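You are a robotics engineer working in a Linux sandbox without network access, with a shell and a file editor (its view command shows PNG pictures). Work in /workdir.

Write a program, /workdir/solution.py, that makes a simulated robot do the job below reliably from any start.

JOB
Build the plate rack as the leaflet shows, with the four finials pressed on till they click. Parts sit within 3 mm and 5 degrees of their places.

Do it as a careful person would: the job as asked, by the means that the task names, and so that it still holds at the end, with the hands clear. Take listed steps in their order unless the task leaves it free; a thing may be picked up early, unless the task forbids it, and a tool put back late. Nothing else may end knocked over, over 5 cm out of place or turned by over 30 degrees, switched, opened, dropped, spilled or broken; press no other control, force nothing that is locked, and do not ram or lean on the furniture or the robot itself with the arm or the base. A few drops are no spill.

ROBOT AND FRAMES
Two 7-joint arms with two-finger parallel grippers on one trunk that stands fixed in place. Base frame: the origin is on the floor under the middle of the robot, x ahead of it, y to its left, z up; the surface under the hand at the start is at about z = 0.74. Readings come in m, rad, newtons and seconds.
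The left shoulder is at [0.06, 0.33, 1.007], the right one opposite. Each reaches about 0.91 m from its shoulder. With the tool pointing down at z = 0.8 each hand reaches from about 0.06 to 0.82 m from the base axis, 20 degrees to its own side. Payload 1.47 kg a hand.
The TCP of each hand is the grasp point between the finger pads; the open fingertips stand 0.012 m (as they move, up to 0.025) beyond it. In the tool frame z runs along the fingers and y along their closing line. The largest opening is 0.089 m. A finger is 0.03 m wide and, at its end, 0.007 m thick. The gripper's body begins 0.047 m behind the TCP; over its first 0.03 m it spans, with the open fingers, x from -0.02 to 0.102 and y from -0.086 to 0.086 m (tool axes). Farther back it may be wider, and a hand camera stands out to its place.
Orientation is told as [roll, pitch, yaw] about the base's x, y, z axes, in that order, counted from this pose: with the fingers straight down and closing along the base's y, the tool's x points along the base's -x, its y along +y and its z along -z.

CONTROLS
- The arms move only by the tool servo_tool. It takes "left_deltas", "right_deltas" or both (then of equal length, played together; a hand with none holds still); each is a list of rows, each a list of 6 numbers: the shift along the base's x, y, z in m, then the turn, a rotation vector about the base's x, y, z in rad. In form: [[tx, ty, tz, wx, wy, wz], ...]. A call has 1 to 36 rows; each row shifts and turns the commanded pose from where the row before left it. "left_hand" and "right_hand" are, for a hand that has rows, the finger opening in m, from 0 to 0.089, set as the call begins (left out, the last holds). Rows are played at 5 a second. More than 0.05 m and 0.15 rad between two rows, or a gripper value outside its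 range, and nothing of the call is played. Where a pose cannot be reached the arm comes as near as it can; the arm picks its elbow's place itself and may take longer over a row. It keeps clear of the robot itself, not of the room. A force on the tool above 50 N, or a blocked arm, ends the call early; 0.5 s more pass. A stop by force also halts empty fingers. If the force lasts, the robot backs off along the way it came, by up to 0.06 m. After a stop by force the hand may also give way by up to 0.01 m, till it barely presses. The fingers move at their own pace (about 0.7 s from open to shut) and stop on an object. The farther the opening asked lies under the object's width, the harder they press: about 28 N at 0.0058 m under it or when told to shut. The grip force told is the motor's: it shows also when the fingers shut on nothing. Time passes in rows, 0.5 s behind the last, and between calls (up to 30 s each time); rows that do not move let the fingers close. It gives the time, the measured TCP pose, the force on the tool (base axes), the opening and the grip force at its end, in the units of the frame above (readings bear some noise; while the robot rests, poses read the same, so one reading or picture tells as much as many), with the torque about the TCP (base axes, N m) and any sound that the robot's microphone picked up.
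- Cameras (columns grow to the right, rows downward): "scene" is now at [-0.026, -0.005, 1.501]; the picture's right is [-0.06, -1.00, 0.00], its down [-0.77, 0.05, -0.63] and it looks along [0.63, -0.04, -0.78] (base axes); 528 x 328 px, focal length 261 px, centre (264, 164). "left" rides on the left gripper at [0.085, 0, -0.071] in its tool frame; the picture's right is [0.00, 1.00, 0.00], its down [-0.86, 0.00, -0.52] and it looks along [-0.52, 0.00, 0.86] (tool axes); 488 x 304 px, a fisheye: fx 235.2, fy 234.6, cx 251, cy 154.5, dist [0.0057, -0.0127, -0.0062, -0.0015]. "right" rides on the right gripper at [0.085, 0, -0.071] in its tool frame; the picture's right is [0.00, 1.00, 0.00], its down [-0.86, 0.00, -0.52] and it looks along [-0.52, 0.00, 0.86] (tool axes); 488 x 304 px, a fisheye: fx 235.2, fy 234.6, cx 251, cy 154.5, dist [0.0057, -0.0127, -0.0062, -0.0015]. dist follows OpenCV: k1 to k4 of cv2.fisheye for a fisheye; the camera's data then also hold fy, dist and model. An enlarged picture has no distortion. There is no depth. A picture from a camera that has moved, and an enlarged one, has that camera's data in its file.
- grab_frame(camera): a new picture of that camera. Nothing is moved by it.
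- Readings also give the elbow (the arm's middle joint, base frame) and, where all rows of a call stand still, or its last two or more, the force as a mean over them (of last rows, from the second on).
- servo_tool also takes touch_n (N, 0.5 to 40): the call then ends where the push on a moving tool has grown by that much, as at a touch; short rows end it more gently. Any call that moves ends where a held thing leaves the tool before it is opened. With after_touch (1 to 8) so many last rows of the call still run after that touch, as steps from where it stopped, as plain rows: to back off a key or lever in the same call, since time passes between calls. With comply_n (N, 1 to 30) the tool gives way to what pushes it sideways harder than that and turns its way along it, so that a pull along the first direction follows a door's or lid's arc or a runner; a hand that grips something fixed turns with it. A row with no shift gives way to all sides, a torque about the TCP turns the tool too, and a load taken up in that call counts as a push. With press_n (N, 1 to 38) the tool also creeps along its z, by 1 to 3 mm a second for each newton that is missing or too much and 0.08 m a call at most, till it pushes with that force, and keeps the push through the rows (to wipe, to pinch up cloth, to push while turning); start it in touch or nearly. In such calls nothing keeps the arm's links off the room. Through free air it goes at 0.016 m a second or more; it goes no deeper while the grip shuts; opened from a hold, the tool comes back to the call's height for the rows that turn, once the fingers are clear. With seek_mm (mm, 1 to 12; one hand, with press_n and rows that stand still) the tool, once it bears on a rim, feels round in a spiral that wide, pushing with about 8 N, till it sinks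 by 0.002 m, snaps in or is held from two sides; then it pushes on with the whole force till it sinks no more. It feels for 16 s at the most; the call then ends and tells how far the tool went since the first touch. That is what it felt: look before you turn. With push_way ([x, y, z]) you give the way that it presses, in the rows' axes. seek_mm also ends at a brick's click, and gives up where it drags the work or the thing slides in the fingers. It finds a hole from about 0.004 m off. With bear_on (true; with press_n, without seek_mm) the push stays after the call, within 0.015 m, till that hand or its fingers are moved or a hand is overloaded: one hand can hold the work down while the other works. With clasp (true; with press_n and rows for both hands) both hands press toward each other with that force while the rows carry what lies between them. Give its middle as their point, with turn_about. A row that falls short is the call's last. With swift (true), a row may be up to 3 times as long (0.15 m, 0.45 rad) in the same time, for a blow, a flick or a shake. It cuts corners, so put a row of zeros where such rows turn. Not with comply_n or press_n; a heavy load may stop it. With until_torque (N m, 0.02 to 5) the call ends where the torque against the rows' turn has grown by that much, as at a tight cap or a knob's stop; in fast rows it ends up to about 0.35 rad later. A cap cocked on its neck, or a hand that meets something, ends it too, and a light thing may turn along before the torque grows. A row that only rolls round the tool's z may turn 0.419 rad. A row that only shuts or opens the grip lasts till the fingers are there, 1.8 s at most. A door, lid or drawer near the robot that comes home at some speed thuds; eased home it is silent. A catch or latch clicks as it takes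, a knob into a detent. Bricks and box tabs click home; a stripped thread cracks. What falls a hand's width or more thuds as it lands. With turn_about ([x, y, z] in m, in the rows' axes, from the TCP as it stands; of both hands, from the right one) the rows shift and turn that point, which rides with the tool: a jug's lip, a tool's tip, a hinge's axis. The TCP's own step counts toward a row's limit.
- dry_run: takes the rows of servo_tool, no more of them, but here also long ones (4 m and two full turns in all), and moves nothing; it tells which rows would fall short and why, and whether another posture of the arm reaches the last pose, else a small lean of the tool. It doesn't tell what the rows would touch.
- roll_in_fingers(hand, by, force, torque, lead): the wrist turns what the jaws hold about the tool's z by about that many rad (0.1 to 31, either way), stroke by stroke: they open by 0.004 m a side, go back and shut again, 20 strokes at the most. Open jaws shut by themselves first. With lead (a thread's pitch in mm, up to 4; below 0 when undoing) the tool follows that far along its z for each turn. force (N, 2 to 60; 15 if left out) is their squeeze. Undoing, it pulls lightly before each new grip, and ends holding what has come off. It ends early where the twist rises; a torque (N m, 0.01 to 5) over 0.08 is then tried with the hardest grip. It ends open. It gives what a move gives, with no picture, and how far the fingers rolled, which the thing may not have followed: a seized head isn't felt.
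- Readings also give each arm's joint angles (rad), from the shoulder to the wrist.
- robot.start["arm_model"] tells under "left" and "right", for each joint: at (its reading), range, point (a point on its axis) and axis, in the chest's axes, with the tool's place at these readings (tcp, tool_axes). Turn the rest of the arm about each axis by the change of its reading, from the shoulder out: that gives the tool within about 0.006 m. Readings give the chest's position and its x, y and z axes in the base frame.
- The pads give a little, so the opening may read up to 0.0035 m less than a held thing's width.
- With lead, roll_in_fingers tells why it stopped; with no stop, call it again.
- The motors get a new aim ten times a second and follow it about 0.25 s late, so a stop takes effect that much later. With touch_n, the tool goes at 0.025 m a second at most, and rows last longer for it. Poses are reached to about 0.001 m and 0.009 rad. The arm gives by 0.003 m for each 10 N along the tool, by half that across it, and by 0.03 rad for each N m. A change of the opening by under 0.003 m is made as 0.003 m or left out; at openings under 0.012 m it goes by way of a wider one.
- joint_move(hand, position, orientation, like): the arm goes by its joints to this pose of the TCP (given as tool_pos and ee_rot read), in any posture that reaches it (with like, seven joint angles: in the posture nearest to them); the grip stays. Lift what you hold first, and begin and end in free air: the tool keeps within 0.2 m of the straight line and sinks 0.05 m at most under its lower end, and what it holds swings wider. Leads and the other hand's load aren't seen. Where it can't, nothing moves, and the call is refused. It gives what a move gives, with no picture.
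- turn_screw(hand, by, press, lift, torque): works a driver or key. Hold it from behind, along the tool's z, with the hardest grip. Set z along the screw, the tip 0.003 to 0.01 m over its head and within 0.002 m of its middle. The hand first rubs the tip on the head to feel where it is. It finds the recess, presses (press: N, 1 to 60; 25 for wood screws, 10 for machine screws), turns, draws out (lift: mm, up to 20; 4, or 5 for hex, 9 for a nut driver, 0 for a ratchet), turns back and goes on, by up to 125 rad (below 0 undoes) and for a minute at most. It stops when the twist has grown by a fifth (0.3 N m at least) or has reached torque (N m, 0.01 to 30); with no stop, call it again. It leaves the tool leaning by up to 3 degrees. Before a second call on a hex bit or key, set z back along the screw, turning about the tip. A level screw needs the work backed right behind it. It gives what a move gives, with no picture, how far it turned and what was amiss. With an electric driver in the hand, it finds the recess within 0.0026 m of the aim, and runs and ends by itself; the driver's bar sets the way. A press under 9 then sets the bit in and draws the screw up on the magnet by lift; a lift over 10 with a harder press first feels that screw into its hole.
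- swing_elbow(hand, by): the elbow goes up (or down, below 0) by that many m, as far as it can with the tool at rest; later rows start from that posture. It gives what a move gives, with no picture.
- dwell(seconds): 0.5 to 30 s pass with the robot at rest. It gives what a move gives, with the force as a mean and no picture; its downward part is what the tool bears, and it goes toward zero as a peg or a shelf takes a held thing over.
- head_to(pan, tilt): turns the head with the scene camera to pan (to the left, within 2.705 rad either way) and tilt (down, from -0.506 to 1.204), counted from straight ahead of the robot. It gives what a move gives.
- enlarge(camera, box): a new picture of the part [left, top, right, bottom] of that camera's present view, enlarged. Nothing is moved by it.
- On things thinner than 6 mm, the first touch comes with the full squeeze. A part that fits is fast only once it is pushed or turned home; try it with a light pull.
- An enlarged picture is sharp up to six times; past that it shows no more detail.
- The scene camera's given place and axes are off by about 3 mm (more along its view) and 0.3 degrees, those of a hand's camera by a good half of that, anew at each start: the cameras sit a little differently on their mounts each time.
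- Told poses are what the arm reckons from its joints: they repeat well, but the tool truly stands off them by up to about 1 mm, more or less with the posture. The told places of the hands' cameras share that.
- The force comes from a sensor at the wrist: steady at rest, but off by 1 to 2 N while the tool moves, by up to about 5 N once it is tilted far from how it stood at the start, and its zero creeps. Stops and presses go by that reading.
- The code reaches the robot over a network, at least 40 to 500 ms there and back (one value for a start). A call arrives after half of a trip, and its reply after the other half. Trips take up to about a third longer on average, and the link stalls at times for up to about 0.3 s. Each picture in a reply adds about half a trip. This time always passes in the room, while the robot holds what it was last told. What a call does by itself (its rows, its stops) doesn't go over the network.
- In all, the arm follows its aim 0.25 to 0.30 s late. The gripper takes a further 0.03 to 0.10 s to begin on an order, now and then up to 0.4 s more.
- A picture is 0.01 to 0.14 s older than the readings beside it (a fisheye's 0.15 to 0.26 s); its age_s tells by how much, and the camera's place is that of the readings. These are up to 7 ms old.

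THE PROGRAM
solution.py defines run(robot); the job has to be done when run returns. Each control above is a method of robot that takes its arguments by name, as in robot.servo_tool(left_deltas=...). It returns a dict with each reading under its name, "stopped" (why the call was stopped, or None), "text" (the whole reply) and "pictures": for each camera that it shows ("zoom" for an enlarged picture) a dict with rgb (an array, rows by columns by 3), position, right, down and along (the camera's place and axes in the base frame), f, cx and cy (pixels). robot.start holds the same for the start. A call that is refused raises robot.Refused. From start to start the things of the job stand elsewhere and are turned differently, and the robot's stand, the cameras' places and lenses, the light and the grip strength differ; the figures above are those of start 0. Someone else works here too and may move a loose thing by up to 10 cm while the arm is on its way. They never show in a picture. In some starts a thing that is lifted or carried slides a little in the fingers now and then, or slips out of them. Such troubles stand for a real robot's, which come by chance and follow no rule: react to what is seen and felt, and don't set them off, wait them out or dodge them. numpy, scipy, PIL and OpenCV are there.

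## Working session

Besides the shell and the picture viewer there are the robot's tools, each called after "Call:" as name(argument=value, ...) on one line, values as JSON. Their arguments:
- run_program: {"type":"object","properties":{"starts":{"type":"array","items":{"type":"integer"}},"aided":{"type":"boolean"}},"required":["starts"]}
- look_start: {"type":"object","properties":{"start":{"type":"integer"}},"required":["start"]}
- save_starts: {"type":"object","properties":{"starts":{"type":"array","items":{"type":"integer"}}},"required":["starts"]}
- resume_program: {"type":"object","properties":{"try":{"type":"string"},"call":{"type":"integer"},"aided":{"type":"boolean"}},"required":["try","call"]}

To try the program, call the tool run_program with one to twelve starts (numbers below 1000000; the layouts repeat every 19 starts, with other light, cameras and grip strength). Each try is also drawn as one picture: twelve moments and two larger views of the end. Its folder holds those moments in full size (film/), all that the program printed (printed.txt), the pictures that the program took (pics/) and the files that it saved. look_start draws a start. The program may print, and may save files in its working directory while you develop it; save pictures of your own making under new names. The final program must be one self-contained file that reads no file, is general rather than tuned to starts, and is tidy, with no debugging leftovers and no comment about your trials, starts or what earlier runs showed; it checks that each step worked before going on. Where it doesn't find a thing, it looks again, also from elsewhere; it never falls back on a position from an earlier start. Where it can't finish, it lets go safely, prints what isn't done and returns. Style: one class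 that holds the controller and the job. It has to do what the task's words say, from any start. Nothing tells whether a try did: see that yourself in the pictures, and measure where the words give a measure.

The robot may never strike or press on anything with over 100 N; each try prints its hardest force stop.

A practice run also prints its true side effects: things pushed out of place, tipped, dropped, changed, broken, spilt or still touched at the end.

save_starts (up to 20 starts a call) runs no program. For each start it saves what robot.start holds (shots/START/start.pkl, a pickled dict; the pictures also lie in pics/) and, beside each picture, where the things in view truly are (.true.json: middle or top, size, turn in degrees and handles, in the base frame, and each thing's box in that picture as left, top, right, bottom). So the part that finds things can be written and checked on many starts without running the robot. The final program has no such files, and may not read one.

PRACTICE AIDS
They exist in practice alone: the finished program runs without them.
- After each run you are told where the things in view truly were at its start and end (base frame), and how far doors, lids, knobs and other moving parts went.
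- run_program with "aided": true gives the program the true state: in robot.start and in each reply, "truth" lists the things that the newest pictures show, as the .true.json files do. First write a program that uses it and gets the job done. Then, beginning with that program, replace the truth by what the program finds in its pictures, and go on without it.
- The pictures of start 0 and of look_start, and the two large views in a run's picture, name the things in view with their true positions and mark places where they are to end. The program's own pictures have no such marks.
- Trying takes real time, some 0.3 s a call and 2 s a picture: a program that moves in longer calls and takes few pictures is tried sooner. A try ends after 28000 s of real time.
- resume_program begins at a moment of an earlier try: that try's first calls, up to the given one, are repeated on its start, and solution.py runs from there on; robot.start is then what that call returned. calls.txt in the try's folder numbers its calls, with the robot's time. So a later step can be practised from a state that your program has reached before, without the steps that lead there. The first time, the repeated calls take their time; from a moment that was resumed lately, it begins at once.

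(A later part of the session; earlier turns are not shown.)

```bash
cd /workdir; cat src/a_head.py src/b_ctrl.py
```

```text
"""Builds the plate rack: posts, rails, dowels, cap strips and finials, in the leaflet's order.

The head camera finds the parts. Their outlines are then fitted in close pictures, before each
grasp, in the hand and against the rack. Every step is felt, checked, and repeated if it failed.
Lengths are in metres. A pose is a 4x4 matrix in the robot's base frame; a part's own frame has
its origin in the middle of its underside, z up and x along its length.
"""
import itertools
from types import SimpleNamespace

import cv2
import numpy as np
from scipy.spatial.transform import Rotation

TABLE = 0.74
UP = np.array([0.0, 0.0, 1.0])
SIDE = {'left': 1, 'right': -1}
SHOULDER = {hand: np.array([0.06, 0.33 * side, 1.007]) for hand, side in SIDE.items()}
TOOL_AT_REST = np.diag([-1.0, 1.0, -1.0])

# Boards: length, width, thickness, then their holes and the holes' chamfer.
BORE = 0.0067
PITCHES = (-0.125, -0.075, -0.025, 0.025, 0.075, 0.125)
ROWS = (-0.05, 0.05)
BOARDS = {
    'base': ((0.29, 0.144, 0.022), list(itertools.product(PITCHES, ROWS)), 0.002),
    'rail': ((0.29, 0.028, 0.016), [(x, 0.0) for x in PITCHES], 0.0015),
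    'strip': ((0.29, 0.028, 0.008), [(-0.125, 0.0), (0.125, 0.0)], 0.0015),
    'holder': ((0.19, 0.15, 0.026), [], 0.0),
    'batten': ((0.226, 0.016, 0.012), [], 0.0),
    'leaflet': ((0.44, 0.01, 0.31), [], 0.0),
}
# Turned parts: radius and height along the profile, from the foot up.
TURNED = {kind: np.array(profile) / 1000 for kind, profile in {
    'dowel': [(4.85, 0), (6.35, 1.5), (6.35, 113.5), (4.85, 115)],
    'post': [(4.85, 0), (6.35, 1.5), (6.35, 14), (12, 14), (12, 33), (9.35, 38), (11.2, 56.5),
             (9.35, 75), (12, 80), (12, 99), (6.35, 99), (6.35, 130.5), (4.85, 132)],
    'finial': [(11.2, 0), (11.2, 10), (12.3, 14.5), (11.5, 21), (7.4, 27), (0.5, 30)],
}.items()}
# The same as stacks of cylinders (radius, from, to), for clearance and for what hides what.
STACKS = {
    'dowel': [(0.00635, 0.0, 0.115)],
    'post': [(0.00635, 0.0, 0.132), (0.012, 0.014, 0.033), (0.01, 0.033, 0.08),
             (0.012, 0.08, 0.099)],
    'finial': [(0.011, 0.0, 0.022), (0.0075, 0.022, 0.027)],
}
WIDTH = {'post': 0.0127, 'dowel': 0.0127, 'finial': 0.0246, 'rail': 0.028, 'strip': 0.028}

TOW_OPENING = 0.043

# Where each part belongs, in the base's frame, in the leaflet's order.
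SLOTS = {
    'post': [(x, y, 0.008) for x in (-0.125, 0.125) for y in ROWS],
    'rail': [(0.0, y, 0.107) for y in ROWS],
    'dowel': [(x, y, 0.008) for x in PITCHES[1:-1] for y in ROWS],
    'strip': [(0.0, y, 0.123) for y in ROWS],
    'finial': [(x, y, 0.131) for x in (-0.125, 0.125) for y in ROWS],
}
# How far above its place a part first meets the rack.
ENTRY = {'post': 0.014, 'rail': 0.033, 'dowel': 0.115, 'strip': 0.017, 'finial': 0.009}
# Where the pegs wait, in the holder's frame.
POCKETS = [(kind, (x, y, z)) for kind, y, z in
           (('dowel', -0.048, 0.006), ('dowel', 0.0, 0.006), ('post', 0.048, 0.012))
           for x in (0.069, 0.023, -0.023, -0.069)]

# How far a camera may sit from its told place (shift, turn): as mounted, and once measured.
MOUNT_DOUBT = {'scene': np.array([3, 3, 6, 5, 5, 5]) / 1000,
               'left': np.array([2, 2, 3, 3, 3, 3]) / 1000,
               'right': np.array([2, 2, 3, 3, 3, 3]) / 1000}
MOUNT_PLAY = {camera: np.array([0.6, 0.6, 0.6, 1, 1, 1]) / 1000 for camera in MOUNT_DOUBT}
FIXED = 1e-5

# The map of the table: rows along x, columns along y.
CELL = 0.002
MAP_X, MAP_Y = np.arange(0.15, 1.1, CELL), np.arange(-0.8, 0.8, CELL)


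def turn(vector):
    """Rotation matrix of a rotation vector."""
    return Rotation.from_rotvec(vector).as_matrix()


def pose(position=(0, 0, 0), rotation=None):
    matrix = np.eye(4)
    matrix[:3, 3] = position
    if rotation is not None:
        matrix[:3, :3] = rotation
    return matrix


def squared(frame):
    """The pose with rounding errors taken out of its axes."""
    return pose(frame[:3, 3], Rotation.from_matrix(frame[:3, :3]).as_matrix())


def upright(position, yaw=0.0):
    return pose(position, turn(yaw * UP))


def inverse(frame):
    return np.linalg.inv(frame)


def apply(frame, points):
    return np.asarray(points) @ frame[:3, :3].T + frame[:3, 3]


def twist(step):
    """The pose given by six numbers: a shift and a rotation vector."""
    return pose(step[:3], turn(step[3:]))


def untwist(frame):
    return np.r_[frame[:3, 3], Rotation.from_matrix(frame[:3, :3]).as_rotvec()]


def yaw_of(frame):
    return np.arctan2(frame[1, 0], frame[0, 0])


def lean_of(frame):
    return np.arccos(np.clip(frame[2, 2], -1, 1))


def wrap(angle, period=2 * np.pi):
    return (angle + period / 2) % period - period / 2


def length(vectors):
    return np.linalg.norm(vectors, axis=-1)


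def spread(start, stop, step):
    """Evenly spaced values about a step apart, half a step in from both ends."""
    count = max(1, round(abs(stop - start) / step))
    return start + (stop - start) * (np.arange(count) + 0.5) / count


def raised(frame, height):
    return pose(height * UP) @ frame


def thing_at(kind, frame, state='loose'):
    return SimpleNamespace(kind=kind, pose=frame, state=state)


def tool_axes(heading, tilt=0.0):
    """Fingers down and leaning by tilt toward the heading, on whose side the camera rides."""
    return turn(heading * UP) @ turn([0, -tilt, 0]) @ np.diag([1.0, -1.0, -1.0])


def heading_of(tool):
    return np.arctan2(tool[0, 1], -tool[1, 1])


def between(start, goal, pace):
    """Tool poses from start to goal, turning the way that keeps the wrist within its range."""
    headings = heading_of(start), heading_of(goal)
    first, last = (turn(-h * UP) @ end[:3, :3] for h, end in zip(headings, (start, goal)))
    tilt = Rotation.from_matrix(last @ first.T).as_rotvec()
    swing, shift = headings[1] - headings[0], goal[:3, 3] - start[:3, 3]
    count = int(np.ceil(max(length(shift) / pace, (abs(swing) + length(tilt)) / 0.13, 1)))
    return [pose(start[:3, 3] + share * shift,
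                 turn((headings[0] + share * swing) * UP) @ turn(share * tilt) @ first)
            for share in np.arange(1, count + 1) / count]


def fingertip(opening):
    """How far the fingertips stand beyond the grasp point."""
    return np.interp(opening, (0, 0.013, 0.028, 0.04, 0.06, 0.089),
                     (0.0243, 0.0252, 0.0252, 0.0243, 0.0212, 0.0122))


def hand_solids(tool, opening):
    """The two fingertips, the two fingers behind them, then the gripper's body and camera."""
    tip, gap = fingertip(opening), opening / 2
    spans = [((-0.015, 0.015), (s * gap, s * (gap + 0.007)), (tip - 0.027, tip)) for s in (1, -1)]
    spans += [((-0.016, 0.016), (s * gap, s * (gap + 0.02)), (-0.047, tip - 0.027)) for s in (1, -1)]
    side = max(0.06, gap + 0.042)
    spans += [((-0.02, 0.02), (-side, side), (-0.077, -0.04)),
              ((0.02, 0.102), (-0.03, 0.03), (-0.1, -0.047)),
              ((-0.042, 0.045), (-0.06, 0.06), (-0.25, -0.077))]
    return [(tool @ pose(np.mean(span, 1)), np.ptp(span, axis=1) / 2, False) for span in spans]


def stretch(hand, tool):
    """How far the wrist is from the shoulder; the arm is straight at 0.649."""
    axis = tool[:3, 2]
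    arm = tool[:3, 3] - 0.247 * axis - SHOULDER[hand]
    return np.hypot(arm @ axis, length(arm - (arm @ axis) * axis) - 0.076)


def bearing(hand, frame):
    away = frame[:3, 3] - SHOULDER[hand]
    return np.arctan2(away[1], away[0])


def reachable(hand, tool):
    return (0.2 < stretch(hand, tool) < 0.636 and abs(heading_of(tool) - bearing(hand, tool)) < 2.0
            and abs(heading_of(tool)) < 2.6 and tool[2, 2] < -0.1)


def grips(kind):
    """Ways to hold a part: the tool's pose in the part's frame, and how unhandy that is."""
    def hold(tilt, point, across=0.0):
        axes = tool_axes(0, tilt)
        return pose(point - axes @ (across, 0, fingertip(WIDTH[kind])), axes)

    if kind in BOARDS:
        levels = {'rail': ((0.003, 0),), 'strip': ((-0.002, 0), (0.001, 0.15))}[kind]
        return [(hold(tilt, (along, 0, level + 0.012 * np.sin(tilt))),
                 cost + 1.5 * tilt + 3 * abs(along + 0.03) + 6 * max(abs(along) - 0.06, 0))
                for tilt in (0, 0.25, 0.45) for along in np.arange(-0.09, 0.081, 0.015)
                for level, cost in levels]
    if kind == 'finial':
        return [(hold(tilt, (0.007 * np.sin(tilt), 0, 0.0145 - 0.007 * np.cos(tilt)), -0.007 * tilt),
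                 tilt) for tilt in (0, 0.2, 0.4, 0.6, 0.8)]
    level, across = {'post': (0.111, -0.005), 'dowel': (0.106, -0.007)}[kind]
    return [(hold(tilt, (0, 0, level), across), abs(tilt - 0.35)) for tilt in (0.35, 0.5, 0.65, 0.2)]


def skin(solid, step):
    """Points all over a solid's surface."""
    frame, half, is_round = solid
    axes = [np.linspace(-h, h, 2 + int(2 * h / step)) for h in half]
    if is_round:
        return apply(frame, [(half[0] * np.cos(a), half[0] * np.sin(a), z)
                             for a in np.arange(8) * np.pi / 4 for z in axes[2]])
    grid = np.stack(np.meshgrid(*axes), -1).reshape(-1, 3)
    return apply(frame, grid[(abs(grid) > half - 1e-9).any(1)])


def solids(kind, frame):
    """A part as boxes and cylinders: (pose of the middle, half sizes, is it round)."""
    if kind in BOARDS:
        half = np.array(BOARDS[kind][0]) / 2
        return [(frame @ pose(half * UP), half, False)]
    return [(frame @ pose((low + high) / 2 * UP), np.array([r, r, (high - low) / 2]), True)
            for r, low, high in STACKS[kind]]


def corners(solid):
    frame, half, is_round = solid
    if is_round:
        ring = [(np.cos(a), np.sin(a)) for a in np.arange(8) * np.pi / 4]
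    else:
        ring = [(1, 1), (1, -1), (-1, -1), (-1, 1)]
    return apply(frame, half * [(x, y, z) for x, y in ring for z in (-1, 1)])


def distance(points, solid):
    """Signed distance of points from a solid."""
    frame, half, is_round = solid
    local = (points - frame[:3, 3]) @ frame[:3, :3]
    over = abs(local) - half
    if is_round:
        over = np.stack([length(local[..., :2]) - half[0], over[..., 2]], -1)
    return length(np.maximum(over, 0)) + np.minimum(over.max(-1), 0)


def hidden(points, eye, solid, grow):
    """Which points the solid, grown by that much, hides from the eye."""
    frame, half, is_round = solid
    half = half + grow
    start = (points - frame[:3, 3]) @ frame[:3, :3]
    ray = (eye - points) @ frame[:3, :3] + 1e-12
    ends = np.stack([(-half - start) / ray, (half - start) / ray])
    enter, leave = ends.min(0).max(1), ends.max(0).min(1)
    if is_round:
        square = (ray[:, :2] ** 2).sum(1)
        middle = -(start[:, :2] * ray[:, :2]).sum(1) / square
        chord = middle ** 2 - ((start[:, :2] ** 2).sum(1) - half[0] ** 2) / square
        chord = np.sign(chord) * np.sqrt(abs(chord))
        enter, leave = np.maximum(enter, middle - chord), np.minimum(leave, middle + chord)
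    return (leave > enter) & (enter < 1) & (leave * length(ray) > 3 * max(grow, 0))


def turned_outline(profile, eye, step):
    """Points and tangents of the silhouette of a profile turned about z."""
    run = np.diff(np.r_[[(0, profile[0, 1])], profile, [(0, profile[-1, 1])]], axis=0)
    off_axis, bearing = length(eye[:2]), np.arctan2(eye[1], eye[0])
    points, tangents = [], []
    for k, (r, z) in enumerate(profile):
        angle = spread(0, 2 * np.pi, step / r)
        facing = [rise * (off_axis * np.cos(angle - bearing) - r) - out * (eye[2] - z) > 0
                  for out, rise in run[k:k + 2]]
        convex = run[k, 0] * run[k + 1, 1] > run[k, 1] * run[k + 1, 0]
        for a in angle[(facing[0] != facing[1]) & convex]:
            points.append((r * np.cos(a), r * np.sin(a), z))
            tangents.append((-np.sin(a), np.cos(a), 0))
        out, rise = run[k + 1]
        if rise > step and abs(r + out / rise * (eye[2] - z)) < off_axis:
            limb = np.arccos((r + out / rise * (eye[2] - z)) / off_axis)
            for a in (bearing - limb, bearing + limb):
                radial = np.array([np.cos(a), np.sin(a), 0])
                for share in spread(0, 1, step / rise):
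                    points.append((r + share * out) * radial + (z + share * rise) * UP)
                    tangents.append((out * radial + rise * UP) / np.hypot(out, rise))
    return points, tangents


def board_outline(kind, eye, step):
    """Points and tangents of a board's visible edges and of the rims of its holes."""
    size, holes, chamfer = BOARDS[kind]
    half = np.array(size) / 2
    from_middle = eye - half * UP
    points, tangents = [], []
    for axis, signs in itertools.product(range(3), itertools.product((-1, 1), repeat=2)):
        across = [k for k in range(3) if k != axis]
        if (from_middle[across] * signs > half[across]).any():
            for along in spread(-half[axis], half[axis], 2 * step):
                points.append(np.insert(half[across] * signs, axis, along) + half * UP)
                tangents.append(np.eye(3)[axis])
    face = np.sign(from_middle[2])
    for hole, a in itertools.product(holes, spread(0, 2 * np.pi, min(step / BORE, 0.5))):
        radial = np.array([np.cos(a), np.sin(a), 0])
        sight = from_middle - (*hole, face * half[2])
        if sight @ radial < face * sight[2]:
            rim = BORE * radial + face * (half[2] - chamfer) * UP
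        else:
            rim = (BORE + chamfer) * radial + face * half[2] * UP
        points.append(rim + (*hole, half[2]))
        tangents.append((-radial[1], radial[0], 0))
    return points, tangents


def outline(kind, frame, eye, step):
    """Where a part at that pose shows edges to the eye: points and tangents."""
    eye = apply(inverse(frame), eye)
    if kind in BOARDS:
        points, tangents = board_outline(kind, eye, step)
    else:
        points, tangents = turned_outline(TURNED[kind], eye, step)
    return (apply(frame, np.reshape(points, (-1, 3))),
            np.reshape(tangents, (-1, 3)) @ frame[:3, :3].T)


def project(view, points):
    """Pixels of points in an undistorted picture, and their depths."""
    local = (points - view.pose[:3, 3]) @ view.pose[:3, :3]
    depth = np.maximum(local[..., 2], 1e-3)
    return view.f * local[..., :2] / depth[..., None] + view.centre, depth


def pixel_motion(view, points, frame):
    """How the points' pixels move with a small twist of a frame that carries them: N x 2 x 6."""
    local = (points - view.pose[:3, 3]) @ view.pose[:3, :3]
    axes = view.pose[:3, :3].T
    slope = axes[:2] - local[:, :2, None] / local[:, 2, None, None] * axes[2]
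    slope = slope @ frame[:3, :3] * (view.f / local[:, 2, None, None])
    lever = apply(inverse(frame), points)
    return np.concatenate([slope, np.cross(lever[:, None], slope)], 2)


def sample(image, pixels):
    pixels = pixels.astype(np.float32)
    return cv2.remap(image, pixels[..., 0], pixels[..., 1], cv2.INTER_LINEAR,
                     borderMode=cv2.BORDER_REPLICATE)


def blur(image, sigma):
    return cv2.GaussianBlur(image, (0, 0), sigma)


class RackBuilder:
    """Drives both arms and the cameras, keeps a model of the table, and does the job."""

    def __init__(self, robot):
        self.robot = robot
        self.now = dict(robot.start)
        self.lens = dict(robot.start['pictures'])
        self.aim = {hand: self.tool(hand) for hand in SIDE}
        self.eye = {hand: inverse(self.tool(hand)) @ self.told_pose(self.lens[hand]) for hand in SIDE}
        self.mount = {camera: np.zeros(6) for camera in MOUNT_DOUBT}
        self.palette = {}
        self.random = np.random.default_rng(0)
        self.table = TABLE
        self.table_edge = 0.0
        self.bare = None
        self.skins = {}
        self.site = None
        self.things = []
        self.base = None
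        self.held = None
        self.clicked = False
        self.working = None

    # ------------------------------------------------------------------ moving

    def call(self, control, **arguments):
        reply = getattr(self.robot, control)(**arguments)
        self.now.update(reply)
        self.clicked |= 'click' in reply['text']
        return reply

    def tool(self, hand):
        """The measured pose of a hand's grasp point."""
        axes = Rotation.from_euler('xyz', self.now[hand + '_ee_rot']).as_matrix() @ TOOL_AT_REST
        return pose(self.now[hand + '_tool_pos'], axes)

    def opening(self, hand):
        return self.now[hand + '_opening']

    def force(self, hand):
        return np.array(self.now[hand + '_ft_force'])

    def move(self, hand, *legs, grip=None, rest=0, **options):
        """Plays legs of (goal, step length). Returns why it stopped early, if it did."""
        path = [self.aim[hand]]
        for goal, pace in legs:
            path += between(path[-1], goal, pace)
        path += [path[-1]] * rest
        if grip is not None:
            options[hand + '_hand'] = float(grip)
        for first in range(0, len(path) - 1, 36):
            poses = path[first:first + 37]
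            rows = [[*(b[:3, 3] - a[:3, 3]), *untwist(pose((0, 0, 0), b[:3, :3] @ a[:3, :3].T))[3:]]
                    for a, b in zip(poses, poses[1:])]
            reply = self.call('servo_tool', **{hand + '_deltas': np.array(rows).tolist()}, **options)
            self.aim[hand] = poses[-1].copy()
            if reply['stopped']:
                self.stop_on(hand, poses)
            self.carry(hand)
            if reply['stopped']:
                return reply['stopped']
        return None

    def stop_on(self, hand, poses):
        """Takes the place where the tool was stopped on its way as the commanded pose."""
        tool = self.tool(hand)
        way = [step for a, b in zip(poses, poses[1:]) for step in between(a, b, 0.0003)]
        nearest = min(way, key=lambda step: length(untwist(inverse(tool) @ step) * (1, 1, 1, .1, .1, .1)))
        self.aim[hand] = nearest if length(nearest[:3, 3] - tool[:3, 3]) < 0.003 else tool

    def carry(self, hand):
        """Keeps a held part with its hand in the model, and notices when it is gone."""
        if self.held is None or self.held.hand != hand:
            return
        self.held.pose = self.tool(hand) @ self.held.grip
        if self.opening(hand) < WIDTH[self.held.kind] - 0.006 or 'left the tool' in str(self.now['stopped']):
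            part, self.held = self.held, None
            self.forget(part)
            raise RuntimeError(f'a {part.kind} slipped out of the fingers')

    def glide(self, hand, *goals, pace=0.04, grip=None):
        """Moves through free air, comes to rest, and checks that the tool got there."""
        for _ in range(3):
            stopped = self.move(hand, *[(goal, pace) for goal in goals], grip=grip, rest=2)
            if stopped and 'left the tool' not in stopped:
                raise RuntimeError(f'the {hand} arm was stopped: {stopped}')
            miss = untwist(inverse(goals[-1]) @ self.tool(hand))
            if length(miss[:3]) < 0.0016 and length(miss[3:]) < 0.015:
                return
            if not stopped:
                goals = goals[-1:]
            self.aim[hand] = self.tool(hand)
        raise RuntimeError(f'the {hand} hand did not reach its place')

    def feel(self, hand, *legs, force=4.0):
        """Moves until the tool is pushed back with that force. Returns the way still to go."""
        self.move(hand, *legs, touch_n=force)
        return length(legs[-1][0][:3, 3] - self.tool(hand)[:3, 3])

    def set_grip(self, hand, opening):
        self.move(hand, grip=opening, rest=1)
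        if opening > 0 and abs(self.opening(hand) - opening) > 0.003:
            self.move(hand, rest=3)

    def let_go(self, hand, opening):
        part, self.held = self.held, None
        part.state = 'loose'
        self.set_grip(hand, opening)

    @staticmethod
    def rest_pose(hand):
        return pose((0.25, 0.56 * SIDE[hand], 1.05), tool_axes(0.5 * SIDE[hand]))

    def unfold(self):
        """Brings both arms to the sides, elbows up and cameras outward, and looks at the table."""
        for hand in ('right', 'left'):
            rest = self.rest_pose(hand)
            angles = Rotation.from_matrix(rest[:3, :3] @ TOOL_AT_REST).as_euler('xyz')
            self.call('joint_move', hand=hand, position=rest[:3, 3].tolist(),
                      orientation=angles.tolist(), like=[-0.9, -0.6, 0.0, 2.35, 0.0, 1.4, -0.4])
            self.aim[hand] = self.tool(hand)
        self.call('head_to', pan=0.0, tilt=0.87)
        self.call('dwell', seconds=0.5)

    def use(self, hand):
        """Gives the table to one hand (or to none): the other one goes to its side."""
        if self.working not in (None, hand):
            self.travel(self.working, self.rest_pose(self.working))
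        self.working = hand

    # ------------------------------------------------------------------ taking pictures

    @staticmethod
    def told_pose(picture):
        axes = np.array([picture['right'], picture['down'], picture['along']], float).T
        return squared(pose(picture['position'], axes))

    def hand_screens(self, camera):
        """The parts of the robot that can stand in a camera's way."""
        screens = []
        for hand in SIDE:
            tool = self.tool(hand)
            own = hand_solids(tool, self.opening(hand))
            wrist, elbow = apply(tool, (0, 0, -0.23)), np.array(self.now[hand + '_elbow'])
            axes = Rotation.align_vectors([elbow - wrist], [UP])[0].as_matrix()
            forearm = (pose((wrist + elbow) / 2, axes),
                       np.array([0.08, 0.08, length(elbow - wrist) / 2 + 0.05]), True)
            knuckles = [(tool @ pose((0, s * (0.025 + self.opening(hand) / 2), -0.035)),
                         np.array([0.02, 0.022, 0.025]), False) for s in (1, -1)]
            screens += knuckles + (own[:5] if camera == hand else own + [forearm])
        return screens

    def look(self, camera, points):
        """An enlarged picture that takes in these points."""
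        lens = self.lens[camera]
        size = np.array(lens['rgb'].shape[1::-1])
        eye = self.tool(camera) @ self.eye[camera] if camera in SIDE else self.told_pose(lens)
        local = apply(inverse(eye), points)
        off_axis = length(local[:, :2]) + 1e-9
        if camera in SIDE:
            scale, shape = np.arctan2(off_axis, local[:, 2]) / off_axis, np.ones(2)
        else:
            scale, shape = 1 / local[:, 2], size / size[1]
        pixels = np.clip(lens['f'] * local[:, :2] * scale[:, None] + (lens['cx'], lens['cy']), 0, size)
        half = shape * np.clip((np.ptp(pixels, axis=0) / shape).max() / 2 + 5, 32, size[1] / 2)
        middle = np.clip((pixels.min(0) + pixels.max(0)) / 2, half, size - half)
        box = np.round(np.r_[middle - half, middle + half]).astype(int).tolist()
        return self.view_of(camera, self.robot.enlarge(camera=camera, box=box)['pictures']['zoom'])

    def look_at(self, camera, things, margin=0.01):
        points = np.concatenate([corners((frame, half + margin, is_round)) for thing in things
                                 for frame, half, is_round in solids(thing.kind, thing.pose)])
        return self.look(camera, points)
```

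```bash
cd /workdir; cat src/c_fit.py src/d_find.py
```

```text
    # ------------------------------------------------------------------ fitting outlines

    def view_of(self, camera, picture):
        """An enlarged picture with its camera's corrected pose, and the hands as they stood."""
        told = self.told_pose(picture)
        return SimpleNamespace(
            camera=camera, told=told, pose=told @ twist(self.mount[camera]), f=picture['f'],
            centre=np.array([picture['cx'], picture['cy']]) - 0.5, maps={},
            rgb=blur(np.asarray(picture['rgb'], np.float32), 0.7), screens=self.hand_screens(camera))

    def edge_points(self, view, things):
        """The things' outline points that the view shows, with their normals in the picture."""
        eye = view.pose[:3, 3]
        points, tangents, owners = [], [], []
        for k, thing in enumerate(things):
            step = np.clip(5 * length(thing.pose[:3, 3] - eye) / view.f, 0.0012, 0.004)
            where, along = outline(thing.kind, thing.pose, eye, step)
            points.append(where)
            tangents.append(along)
            owners.append(np.full(len(where), k))
        points, tangents, owners = map(np.concatenate, (points, tangents, owners))
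        pixels, depth = project(view, points)
        along = project(view, points + 1e-4 * tangents)[0] - pixels
        keep = ((pixels > 6) & (pixels < np.array(view.rgb.shape[1::-1]) - 7)).all(1)
        keep &= (depth > 0.03) & (length(along) * depth / view.f > 2e-5)
        for solid in view.screens:
            keep[keep] = ~hidden(points[keep], eye, solid, 0.0005)
        for other in self.things:
            own = np.array([other is thing for thing in things])[owners]
            for solid in solids(other.kind, other.pose):
                for among, grow in ((keep & ~own, 0.0004), (keep & own, -0.0007)):
                    if among.any() and (grow > 0 or solid[2]):
                        keep[among] = ~hidden(points[among], eye, solid, grow)
        along = along[keep] / length(along[keep])[:, None]
        return SimpleNamespace(points=points[keep], pixels=pixels[keep],
                               normals=along[:, ::-1] * (1, -1),
                               unit=np.maximum(0.8, 0.00025 * view.f / depth[keep]))

    @staticmethod
    def edge_maps(view, reach):
        """For twelve directions, how much of an edge lies within that many pixels."""
        if 0 not in view.maps:
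            level = blur(view.rgb.mean(2), 4)[..., None] + 25
            gx = cv2.Sobel(view.rgb, -1, 1, 0) / (8 * level)
            gy = cv2.Sobel(view.rgb, -1, 0, 1) / (8 * level)
            xx, xy, yy = (blur((a * b).mean(2), 1.2) for a, b in ((gx, gx), (gx, gy), (gy, gy)))
            across = [np.sqrt(abs(xx * c * c + 2 * xy * c * s + yy * s * s))
                      for c, s in ((np.cos(a), np.sin(a)) for a in np.arange(12) * np.pi / 12)]
            excess = [np.maximum(across[k] - 1.5 * across[k - 6], 0) for k in range(12)]
            view.maps[0] = np.array([e / (e + 0.012) for e in excess], np.float32)
        if reach not in view.maps:
            disc = cv2.getStructuringElement(cv2.MORPH_ELLIPSE, (reach | 1, reach | 1))
            view.maps[reach] = np.array([blur(cv2.dilate(m, disc), reach / 2)
                                         for m in view.maps[0]])
        return view.maps[reach]

    def search(self, views, group):
        """Moves a group to the pose within its doubt that puts its outline on the most edges."""
        sigma = np.r_[group.sigma, np.zeros(2 * len(views))]
        seen = []
        for k, view in enumerate(views):
            edge = self.edge_points(view, group.things)
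            if len(edge.points) >= 8:
                few = slice(None, None, 1 + len(edge.points) // 250)
                motion = np.zeros((len(edge.points[few]), 2, len(sigma)))
                motion[..., :6] = pixel_motion(view, edge.points[few], group.frame)
                motion[..., 6 + 2 * k:8 + 2 * k] = np.eye(2)
                sigma[6 + 2 * k:8 + 2 * k] = (len(views) > 1) * 2 * np.median(edge.unit)
                angle = np.arctan2(edge.normals[few, 1], edge.normals[few, 0])
                seen.append((view, edge.pixels[few], motion,
                             np.round(angle * 12 / np.pi).astype(int) % 12))
        if not seen:
            return
        best, width = np.zeros((1, len(sigma))), 1.0
        for count in (3000, 1200, 1000, 800, 600, 600):
            tries = best[self.random.integers(len(best), size=count)]
            tries = np.r_[best, tries + width * self.random.normal(size=tries.shape)]
            score = -0.004 * (tries ** 2).sum(1)
            for view, pixels, motion, direction in seen:
                scatter = 0.3 * width * np.sqrt(((motion * sigma) ** 2).sum((1, 2)).mean())
                maps = self.edge_maps(view, int(2 ** np.clip(np.round(np.log2(scatter)), 0, 4)))
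                x, y = np.moveaxis(pixels[..., None] + motion @ (tries * sigma).T + 0.5, 1, 0)
                x = np.clip(x, 0, maps.shape[2] - 1).astype(int)
                y = np.clip(y, 0, maps.shape[1] - 1).astype(int)
                score += maps[direction[:, None], y, x].mean(0) / len(seen)
            best, width = tries[np.argsort(-score)[:30]], width * 0.45
        self.shift_group(group, best[0, :6] * group.sigma)

    def match(self, view, group, window):
        """Pairs the group's outline points with the nearest clear edges of the picture."""
        edge = self.edge_points(view, group.things)
        if len(edge.points) < 8:
            return None
        steps = np.arange(-2 * window - 2, 2 * window + 3) / 2
        across = edge.normals * edge.unit[:, None]
        line = edge.pixels[:, None] + steps[:, None] * across[:, None]
        colour = np.mean([sample(view.rgb, line + side * edge.normals[:, None, ::-1] * (1, -1))
                          for side in (-1.5, 0, 1.5)], 0)
        change = length(colour[:, 2:] - colour[:, :-2]) / (colour.mean((1, 2))[:, None] + 25)
        before, at, after = change[:, :-2], change[:, 1:-1], change[:, 2:]
        merit = at / (at + 0.15) * ((at >= before) & (at > after))
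        pick = (np.arange(len(at)), (merit / (1 + (steps[2:-2] / window) ** 2)).argmax(1))
        bend = np.minimum(before[pick] - 2 * at[pick] + after[pick], -1e-6)
        offset = steps[2:-2][pick[1]] + np.clip((before[pick] - after[pick]) / bend / 4, -0.3, 0.3)
        return SimpleNamespace(
            view=view, group=group, local=apply(inverse(group.frame), edge.points),
            target=edge.pixels + offset[:, None] * across, normals=edge.normals / edge.unit[:, None],
            trust=np.clip(merit[pick] * 5 - 0.4, 0, 1), miss=offset)

    @staticmethod
    def group(things, sigma, frame=None):
        """Things that move as one, with the doubt about each of the six motions of a frame."""
        frame = things[0].pose.copy() if frame is None else frame
        return SimpleNamespace(things=things, frame=frame, start=frame, sigma=np.array(sigma),
                               quality=0.0, count=0)

    @staticmethod
    def shift_group(group, step):
        moved = group.frame @ twist(step)
        for thing in group.things:
            thing.pose = squared(moved @ inverse(group.frame) @ thing.pose)
        group.frame = moved

    def adjust(self, matches, groups, mounts, doubt, tolerance):
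        """One robust least-squares step for the groups' poses and the cameras' mounts."""
        cameras = list(mounts)
        sigma = np.concatenate([g.sigma for g in groups] + [doubt[c] for c in cameras])
        off = np.concatenate([untwist(inverse(g.start) @ g.frame) for g in groups]
                             + [mounts[c] - self.mount[c] for c in cameras])
        normal, pull = np.diag(sigma ** -2.0), -off / sigma ** 2
        for m in matches:
            points = apply(m.group.frame, m.local)
            m.miss = ((m.target - project(m.view, points)[0]) * m.normals).sum(1)
            slope = np.zeros((len(points), len(sigma) // 6, 6))
            own = [g is m.group for g in groups].index(True)
            for column, frame, sign in ((own, m.group.frame, 1),
                                        (len(groups) + cameras.index(m.view.camera), m.view.pose, -1)):
                slope[:, column] = sign * np.einsum('ni,nij->nj', m.normals,
                                                    pixel_motion(m.view, points, frame))
            slope = slope.reshape(len(points), -1)
            weight = m.trust / (1 + (m.miss / tolerance) ** 2) ** 2 * min(1, 100 / len(points))
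            normal += slope.T @ (weight[:, None] * slope)
            pull += slope.T @ (weight * m.miss)
        steps = np.linalg.solve(normal, pull).reshape(-1, 6)
        for group, step in zip(groups, steps):
            self.shift_group(group, step)
        for camera, step in zip(cameras, steps[len(groups):]):
            mounts[camera] = mounts[camera] + step
        for m in matches:
            m.view.pose = m.view.told @ twist(mounts[m.view.camera])

    def fit(self, views, groups, search=True):
        """Fits groups of things to the views; each group's quality is the share of it found."""
        mounts = {view.camera: self.mount[view.camera] for view in views}
        for view in views:
            view.pose = view.told @ twist(mounts[view.camera])
        for group in groups if search else ():
            self.search(views, group)
        matches = []
        for window in (6, 4, 3, 2):
            matches = [self.match(view, group, window) for view in views for group in groups]
            matches = [m for m in matches if m]
            for tolerance in (window, window / 2, window / 2):
                self.adjust(matches, groups, mounts, MOUNT_PLAY, tolerance)
        for group in groups:
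            group.quality, group.count = self.agreement([m for m in matches if m.group is group])
            if group.things[0].kind in ('base', 'rail') and self.is_off_by_a_hole(views, group):
                group.quality = 0.0
        return matches

    @staticmethod
    def agreement(matches):
        """The share of the outline points that lie on an edge, and how many points there are."""
        found = [m.trust * (abs(m.miss) < 1.2) for m in matches if m]
        count = sum(map(len, found))
        return sum(map(sum, found)) / max(count, 20), count

    def is_off_by_a_hole(self, views, group):
        """Whether a drilled board would fit better one hole farther along."""
        along = group.frame[:3, :3].T @ group.things[0].pose[:3, 0] * (PITCHES[1] - PITCHES[0])
        rivals = []
        for step in (np.r_[along, 0, 0, 0], np.r_[-along, 0, 0, 0]):
            self.shift_group(group, step)
            rivals.append(self.agreement([self.match(view, group, 2) for view in views])[0])
            self.shift_group(group, -step)
        return max(rivals) > group.quality

    # ------------------------------------------------------------------ finding things

    def all_of(self, *kinds, state=None):
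        return [thing for thing in self.things if thing.kind in kinds and state in (None, thing.state)]

    def forget(self, thing):
        self.things = [other for other in self.things if other is not thing]

    @staticmethod
    def tints(rgb):
        """Redness, yellowness and brightness, on a log scale."""
        logs = np.log(rgb + 6)
        return np.stack([logs[..., 0] - logs[..., 1], logs[..., 1] - logs[..., 2], logs.mean(-1)], -1)

    def top_view(self, views):
        """The views of one camera position laid onto the table, sorted into colours."""
        level = self.table + 0.02
        grid = np.stack(np.broadcast_arrays(MAP_X[:, None], MAP_Y, level), -1)
        rgb, seen = np.zeros(grid.shape, np.float32), np.zeros(grid.shape[:2], bool)
        for view in sorted(views, key=lambda view: view.f):
            pixels = project(view, grid)[0]
            inside = ((pixels > 1) & (pixels < np.array(view.rgb.shape[1::-1]) - 2)).all(-1)
            rgb[inside] = sample(view.rgb, pixels)[inside]
            seen |= inside
        top = SimpleNamespace(views=views, eye=views[0].pose[:3, 3], level=level)
        seen &= ~self.shadow(top, views[0].screens)
        tints = self.tints(rgb)
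        camera = views[0].camera
        if camera not in self.palette:
            middle = tints[seen & (abs(grid[..., 0] - 0.6) < 0.25) & (abs(grid[..., 1]) < 0.5)]
            green = middle[:, 0] < np.percentile(middle[:, 0], 10) + 0.04
            self.palette[camera] = [np.median(middle[green], 0), 0.175]
        table, wood_redness = self.palette[camera]
        red, yellow, light = np.moveaxis((tints - table) / (wood_redness, wood_redness, 1), -1, 0)
        top.seen = seen
        top.table = seen & (red < 0.35) & (abs(yellow) < 0.3)
        top.paper = seen & (red > 0.3) & (red < 0.75) & (yellow < 0) & (light > 0.1)
        top.orange = seen & (red > 1.1) & (yellow > 0.6)
        top.wood = seen & (red > 0.72) & (red < 1.35) & (yellow < 0.5) & (light > 0.1)
        top.walnut = seen & (red > 1.25) & (yellow < 0.75) & (light < 0.2)
        return top

    @staticmethod
    def along_sight(top, points, level):
        """Where the lines of sight to these points cross a level."""
        return top.eye + (points - top.eye) * ((level - top.eye[2]) / (points[..., 2:] - top.eye[2]))

    def shadow(self, top, bodies):
        """The cells of the top view that these solids cover."""
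        mask = np.zeros((len(MAP_X), len(MAP_Y)), np.uint8)
        for frame, half, is_round in bodies:
            points = corners((frame, half + 0.002, is_round))
            points[:, 2] = np.minimum(points[:, 2], top.eye[2] - 0.01)
            cells = (self.along_sight(top, points, top.level)[:, 1::-1] - (MAP_Y[0], MAP_X[0])) / CELL
            cv2.fillConvexPoly(mask, cv2.convexHull(np.round(cells).astype(np.int32)), 1)
        return mask > 0

    def unexplained(self, top, mask):
        """The part of a mask that lies over the table and that no known thing covers."""
        known = [solid for thing in self.things for solid in solids(thing.kind, thing.pose)]
        return mask & ~self.shadow(top, known) & (MAP_X[:, None] > self.table_edge + 0.01)

    def best_overlay(self, top, mask, weigh, radius, yaws, level):
        """The score and pose at which a pattern of weights covers the most of a mask."""
        steps = np.arange(-round(radius / CELL), round(radius / CELL) + 1) * CELL
        x, y = np.meshgrid(steps, steps, indexing='ij')
        best = (-1.0, None)
        for yaw in yaws:
            weights = weigh(x * np.cos(yaw) + y * np.sin(yaw), y * np.cos(yaw) - x * np.sin(yaw))
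            weights = (weights / weights[weights > 0].sum()).astype(np.float32)
            score = cv2.filter2D(mask.astype(np.float32), -1, weights, borderType=cv2.BORDER_CONSTANT)
            row, column = np.unravel_index(score.argmax(), score.shape)
            if score[row, column] > best[0]:
                spot = self.along_sight(top, np.array([MAP_X[row], MAP_Y[column], top.level]), level)
                best = (score[row, column], upright(spot, yaw))
        return best

    def find_board(self, top, kind, mask, level, yaws=np.radians(np.arange(0, 180, 3))):
        """The pose of the best match for a board whose top lies at that level, or None."""
        (long, wide, thick), holes, _ = BOARDS[kind]

        def weigh(x, y):
            outside = np.maximum(abs(x) - long / 2, abs(y) - wide / 2)
            weights = np.where(outside < 0, 1.0, -0.7 * (outside < 0.012))
            for hole_x, hole_y in holes:
                weights[np.hypot(x - hole_x, y - hole_y) < BORE] = -1
            return weights

        score, frame = self.best_overlay(top, self.unexplained(top, mask), weigh,
                                         np.hypot(long, wide) / 2 + 0.015, yaws, level)
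        return raised(frame, -thick) if score > 0.25 else None

    def adopt(self, views, guesses, sigma, need):
        """Fits each guess (a list of things) and keeps the best one if it is really there."""
        known, best = self.things, None
        for things in guesses:
            self.things = known + things
            group = self.group(things, sigma)
            self.fit(views, [group])
            if group.quality > (best.quality if best else need):
                best = group
        self.things = known + (best.things if best else [])
        return best

    def find_base(self, top):
        frame = self.find_board(top, 'base', top.wood, self.table + 0.022)
        if frame is not None:
            frame = upright(frame[:3, 3], wrap(yaw_of(frame) - np.pi / 2, np.pi) + np.pi / 2)
            found = self.adopt(top.views, [[thing_at('base', frame, 'built')]],
                               (0.004, 0.004, FIXED, FIXED, FIXED, 0.03), 0.45)
            self.base = found and found.things[0]

    def find_holder(self, top):
        """Finds the peg holder, full of pegs, and which way round it stands."""
        frame = self.find_board(top, 'holder', top.orange, self.table + 0.013)
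        if frame is not None:
            frames = [upright((*frame[:2, 3], self.table), yaw_of(frame) + flip) for flip in (0, np.pi)]
            guesses = [[thing_at('holder', frame, 'fixed')]
                       + [thing_at(kind, frame @ pose(spot), 'stored') for kind, spot in POCKETS]
                       for frame in frames]
            self.adopt(top.views, guesses, (0.008, 0.012, FIXED, FIXED, FIXED, 0.03), 0.3)

    def find_battens(self, top):
        def weigh(x, y):
            outside = np.maximum(abs(x) - 0.113, abs(abs(y) - 0.084) - 0.008)
            return np.where(outside < 0, 1.0, -0.3 * (outside < 0.02))

        score, frame = self.best_overlay(top, self.unexplained(top, top.orange), weigh, 0.17,
                                         np.radians(np.arange(0, 180, 5)), self.table + 0.01)
        if score > 0.05:
            pair = [thing_at('batten', frame @ pose((0, y, -0.01)), 'fixed') for y in (-0.084, 0.084)]
            self.adopt(top.views, [pair], (0.012, 0.003, FIXED, FIXED, FIXED, 0.01), 0.0)

    def find_leaflet(self, top):
        """The leaflet is only an obstacle: a sheet that leans back from its lower edge."""
        def weigh(x, y):
            return np.where((abs(x) < 0.217) & (y > 0) & (y < 0.03), 1.0,
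                            -1.0 * ((abs(x) < 0.25) & (abs(y) < 0.03)))

        score, frame = self.best_overlay(top, top.paper & (MAP_X[:, None] > 0.55), weigh, 0.26,
                                         np.radians(np.arange(-130, -49, 3)), self.table)
        if score > 0.2:
            self.things.append(thing_at('leaflet', frame @ pose(rotation=turn([-0.55, 0, 0])), 'fixed'))

    def find_bar(self, top, kind):
        """Finds a rail or a strip, which may lie on the battens, off them, or askew on one."""
        mask = top.wood if kind == 'rail' else top.walnut
        frame = self.find_board(top, kind, mask, self.table + 0.008 + BOARDS[kind][0][2])
        if frame is None:
            return None
        middle = pose(BOARDS[kind][0][2] / 2 * UP)
        guesses = [[thing_at(kind, frame @ middle @ pose(rotation=turn([roll, 0, 0])) @ inverse(middle))]
                   for roll in (0, -0.7, 0.7)]
        return self.adopt(top.views, guesses, (0.005, 0.003, 0.003, 0.15, 0.03, 0.025), 0.4)

    def blobs(self, top, mask, smallest, largest):
        """The patches of a mask with an area in that range, each as points on the map's level."""
        mask = cv2.morphologyEx(self.unexplained(top, mask).astype(np.uint8), cv2.MORPH_OPEN,
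                                np.ones((3, 3), np.uint8))
        count, labels, stats, _ = cv2.connectedComponentsWithStats(mask)
        for label in np.argsort(-stats[1:, cv2.CC_STAT_AREA]) + 1:
            if smallest < stats[label, cv2.CC_STAT_AREA] * CELL ** 2 < largest:
                rows, columns = np.nonzero(labels == label)
                yield np.c_[MAP_X[rows], MAP_Y[columns], np.full(len(rows), top.level)]

    def find_finials(self, top):
        for blob in self.blobs(top, top.walnut | top.orange, 0.00012, 0.002):
            spot = self.along_sight(top, blob.mean(0), self.table + 0.014)
            if len(self.all_of('finial')) < 4:
                self.adopt(top.views, [[thing_at('finial', raised(pose(spot), -0.014))]],
                           (0.006, 0.006, FIXED, FIXED, FIXED, FIXED), 0.55)

    def find_missing(self, top):
        """Looks in a top view for everything that the model lacks."""
        if self.base is None:
            self.find_base(top)
        if not self.all_of('leaflet'):
            self.find_leaflet(top)
        if not self.all_of('holder'):
            self.find_holder(top)
        for kind in ('rail', 'strip'):
            while len(self.all_of(kind)) < 2 and self.find_bar(top, kind):
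                pass
        if not self.all_of('batten'):
            self.find_battens(top)
        self.find_finials(top)

    def map_table(self, top):
        """Notes the table's near edge and where it is bare."""
        table = cv2.morphologyEx(top.table.astype(np.uint8), cv2.MORPH_CLOSE, np.ones((13, 13), np.uint8))
        row = (table[:, abs(MAP_Y) < 0.15].mean(1) > 0.7).argmax()
        self.table_edge = self.along_sight(top, np.array([MAP_X[row], 0, top.level]), self.table)[0] + 0.015
        self.bare = cv2.distanceTransform(table, cv2.DIST_L2, 3) * CELL

    def survey(self):
        """Looks over the whole table with the head camera, both arms aside."""
        self.use(None)
        self.lens['scene'] = self.robot.grab_frame(camera='scene')['pictures']['scene']
        views = [self.view_of('scene', self.lens['scene'])]
        for near, far in ((0.3, 0.62), (0.56, 0.98)):
            for middle in (0.42, 0.0, -0.42):
                views.append(self.look('scene', [(x, middle + y, self.table)
                                                 for x in (near, far) for y in (-0.23, 0.23)]))
        top = self.top_view(views)
        top.views = views[1:]
        self.map_table(top)
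        self.check_known(top.views)
        self.find_missing(top)

    def rack(self):
        return [self.base] + [thing for thing in self.things
                              if thing.state == 'built' and thing is not self.base]

    def rack_group(self, doubt=0.002):
        return self.group(self.rack(), (doubt, doubt, FIXED, FIXED, FIXED, 5 * doubt))

    def loose_group(self, part):
        """A loose part with the freedom that its way of lying leaves it."""
        if part.kind in BOARDS:
            return self.group([part], (0.006, 0.003, 0.006, 0.08, 0.03, 0.015))
        if part.state == 'stored':
            return self.group([part], (0.0015, 0.0015, 0.0003, 0.008, 0.008, FIXED))
        return self.group([part], (0.004, 0.004, FIXED, FIXED, FIXED, FIXED))

    def refit(self, views, group, need=0.5):
        """Fits a group anew. Returns if it is there, or None if too little of it is in view."""
        poses = [thing.pose for thing in group.things]
        self.fit(views, [group])
        if group.count >= 20 and group.quality > need:
            return True
        for thing, frame in zip(group.things, poses):
            thing.pose = frame
        return False if group.count >= 20 else None

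    def check_known(self, views):
        """Refits what the model holds, and forgets the loose things that are no longer there."""
        for holder in self.all_of('holder'):
            pegs = self.all_of('post', 'dowel', state='stored')
            self.refit(views, self.group([holder] + pegs, (0.004, 0.004, FIXED, FIXED, FIXED, 0.01)))
        if self.all_of('batten'):
            self.refit(views, self.group(self.all_of('batten'), (0.004, 0.004, FIXED, FIXED, FIXED, 0.01)))
        if self.base and not self.refit(views, self.rack_group(0.005)):
            self.forget(self.base)
            self.base = None
        for part in self.all_of(*SLOTS, state='loose'):
            if self.refit(views, self.loose_group(part), 0.65) is False:
                self.forget(part)
```

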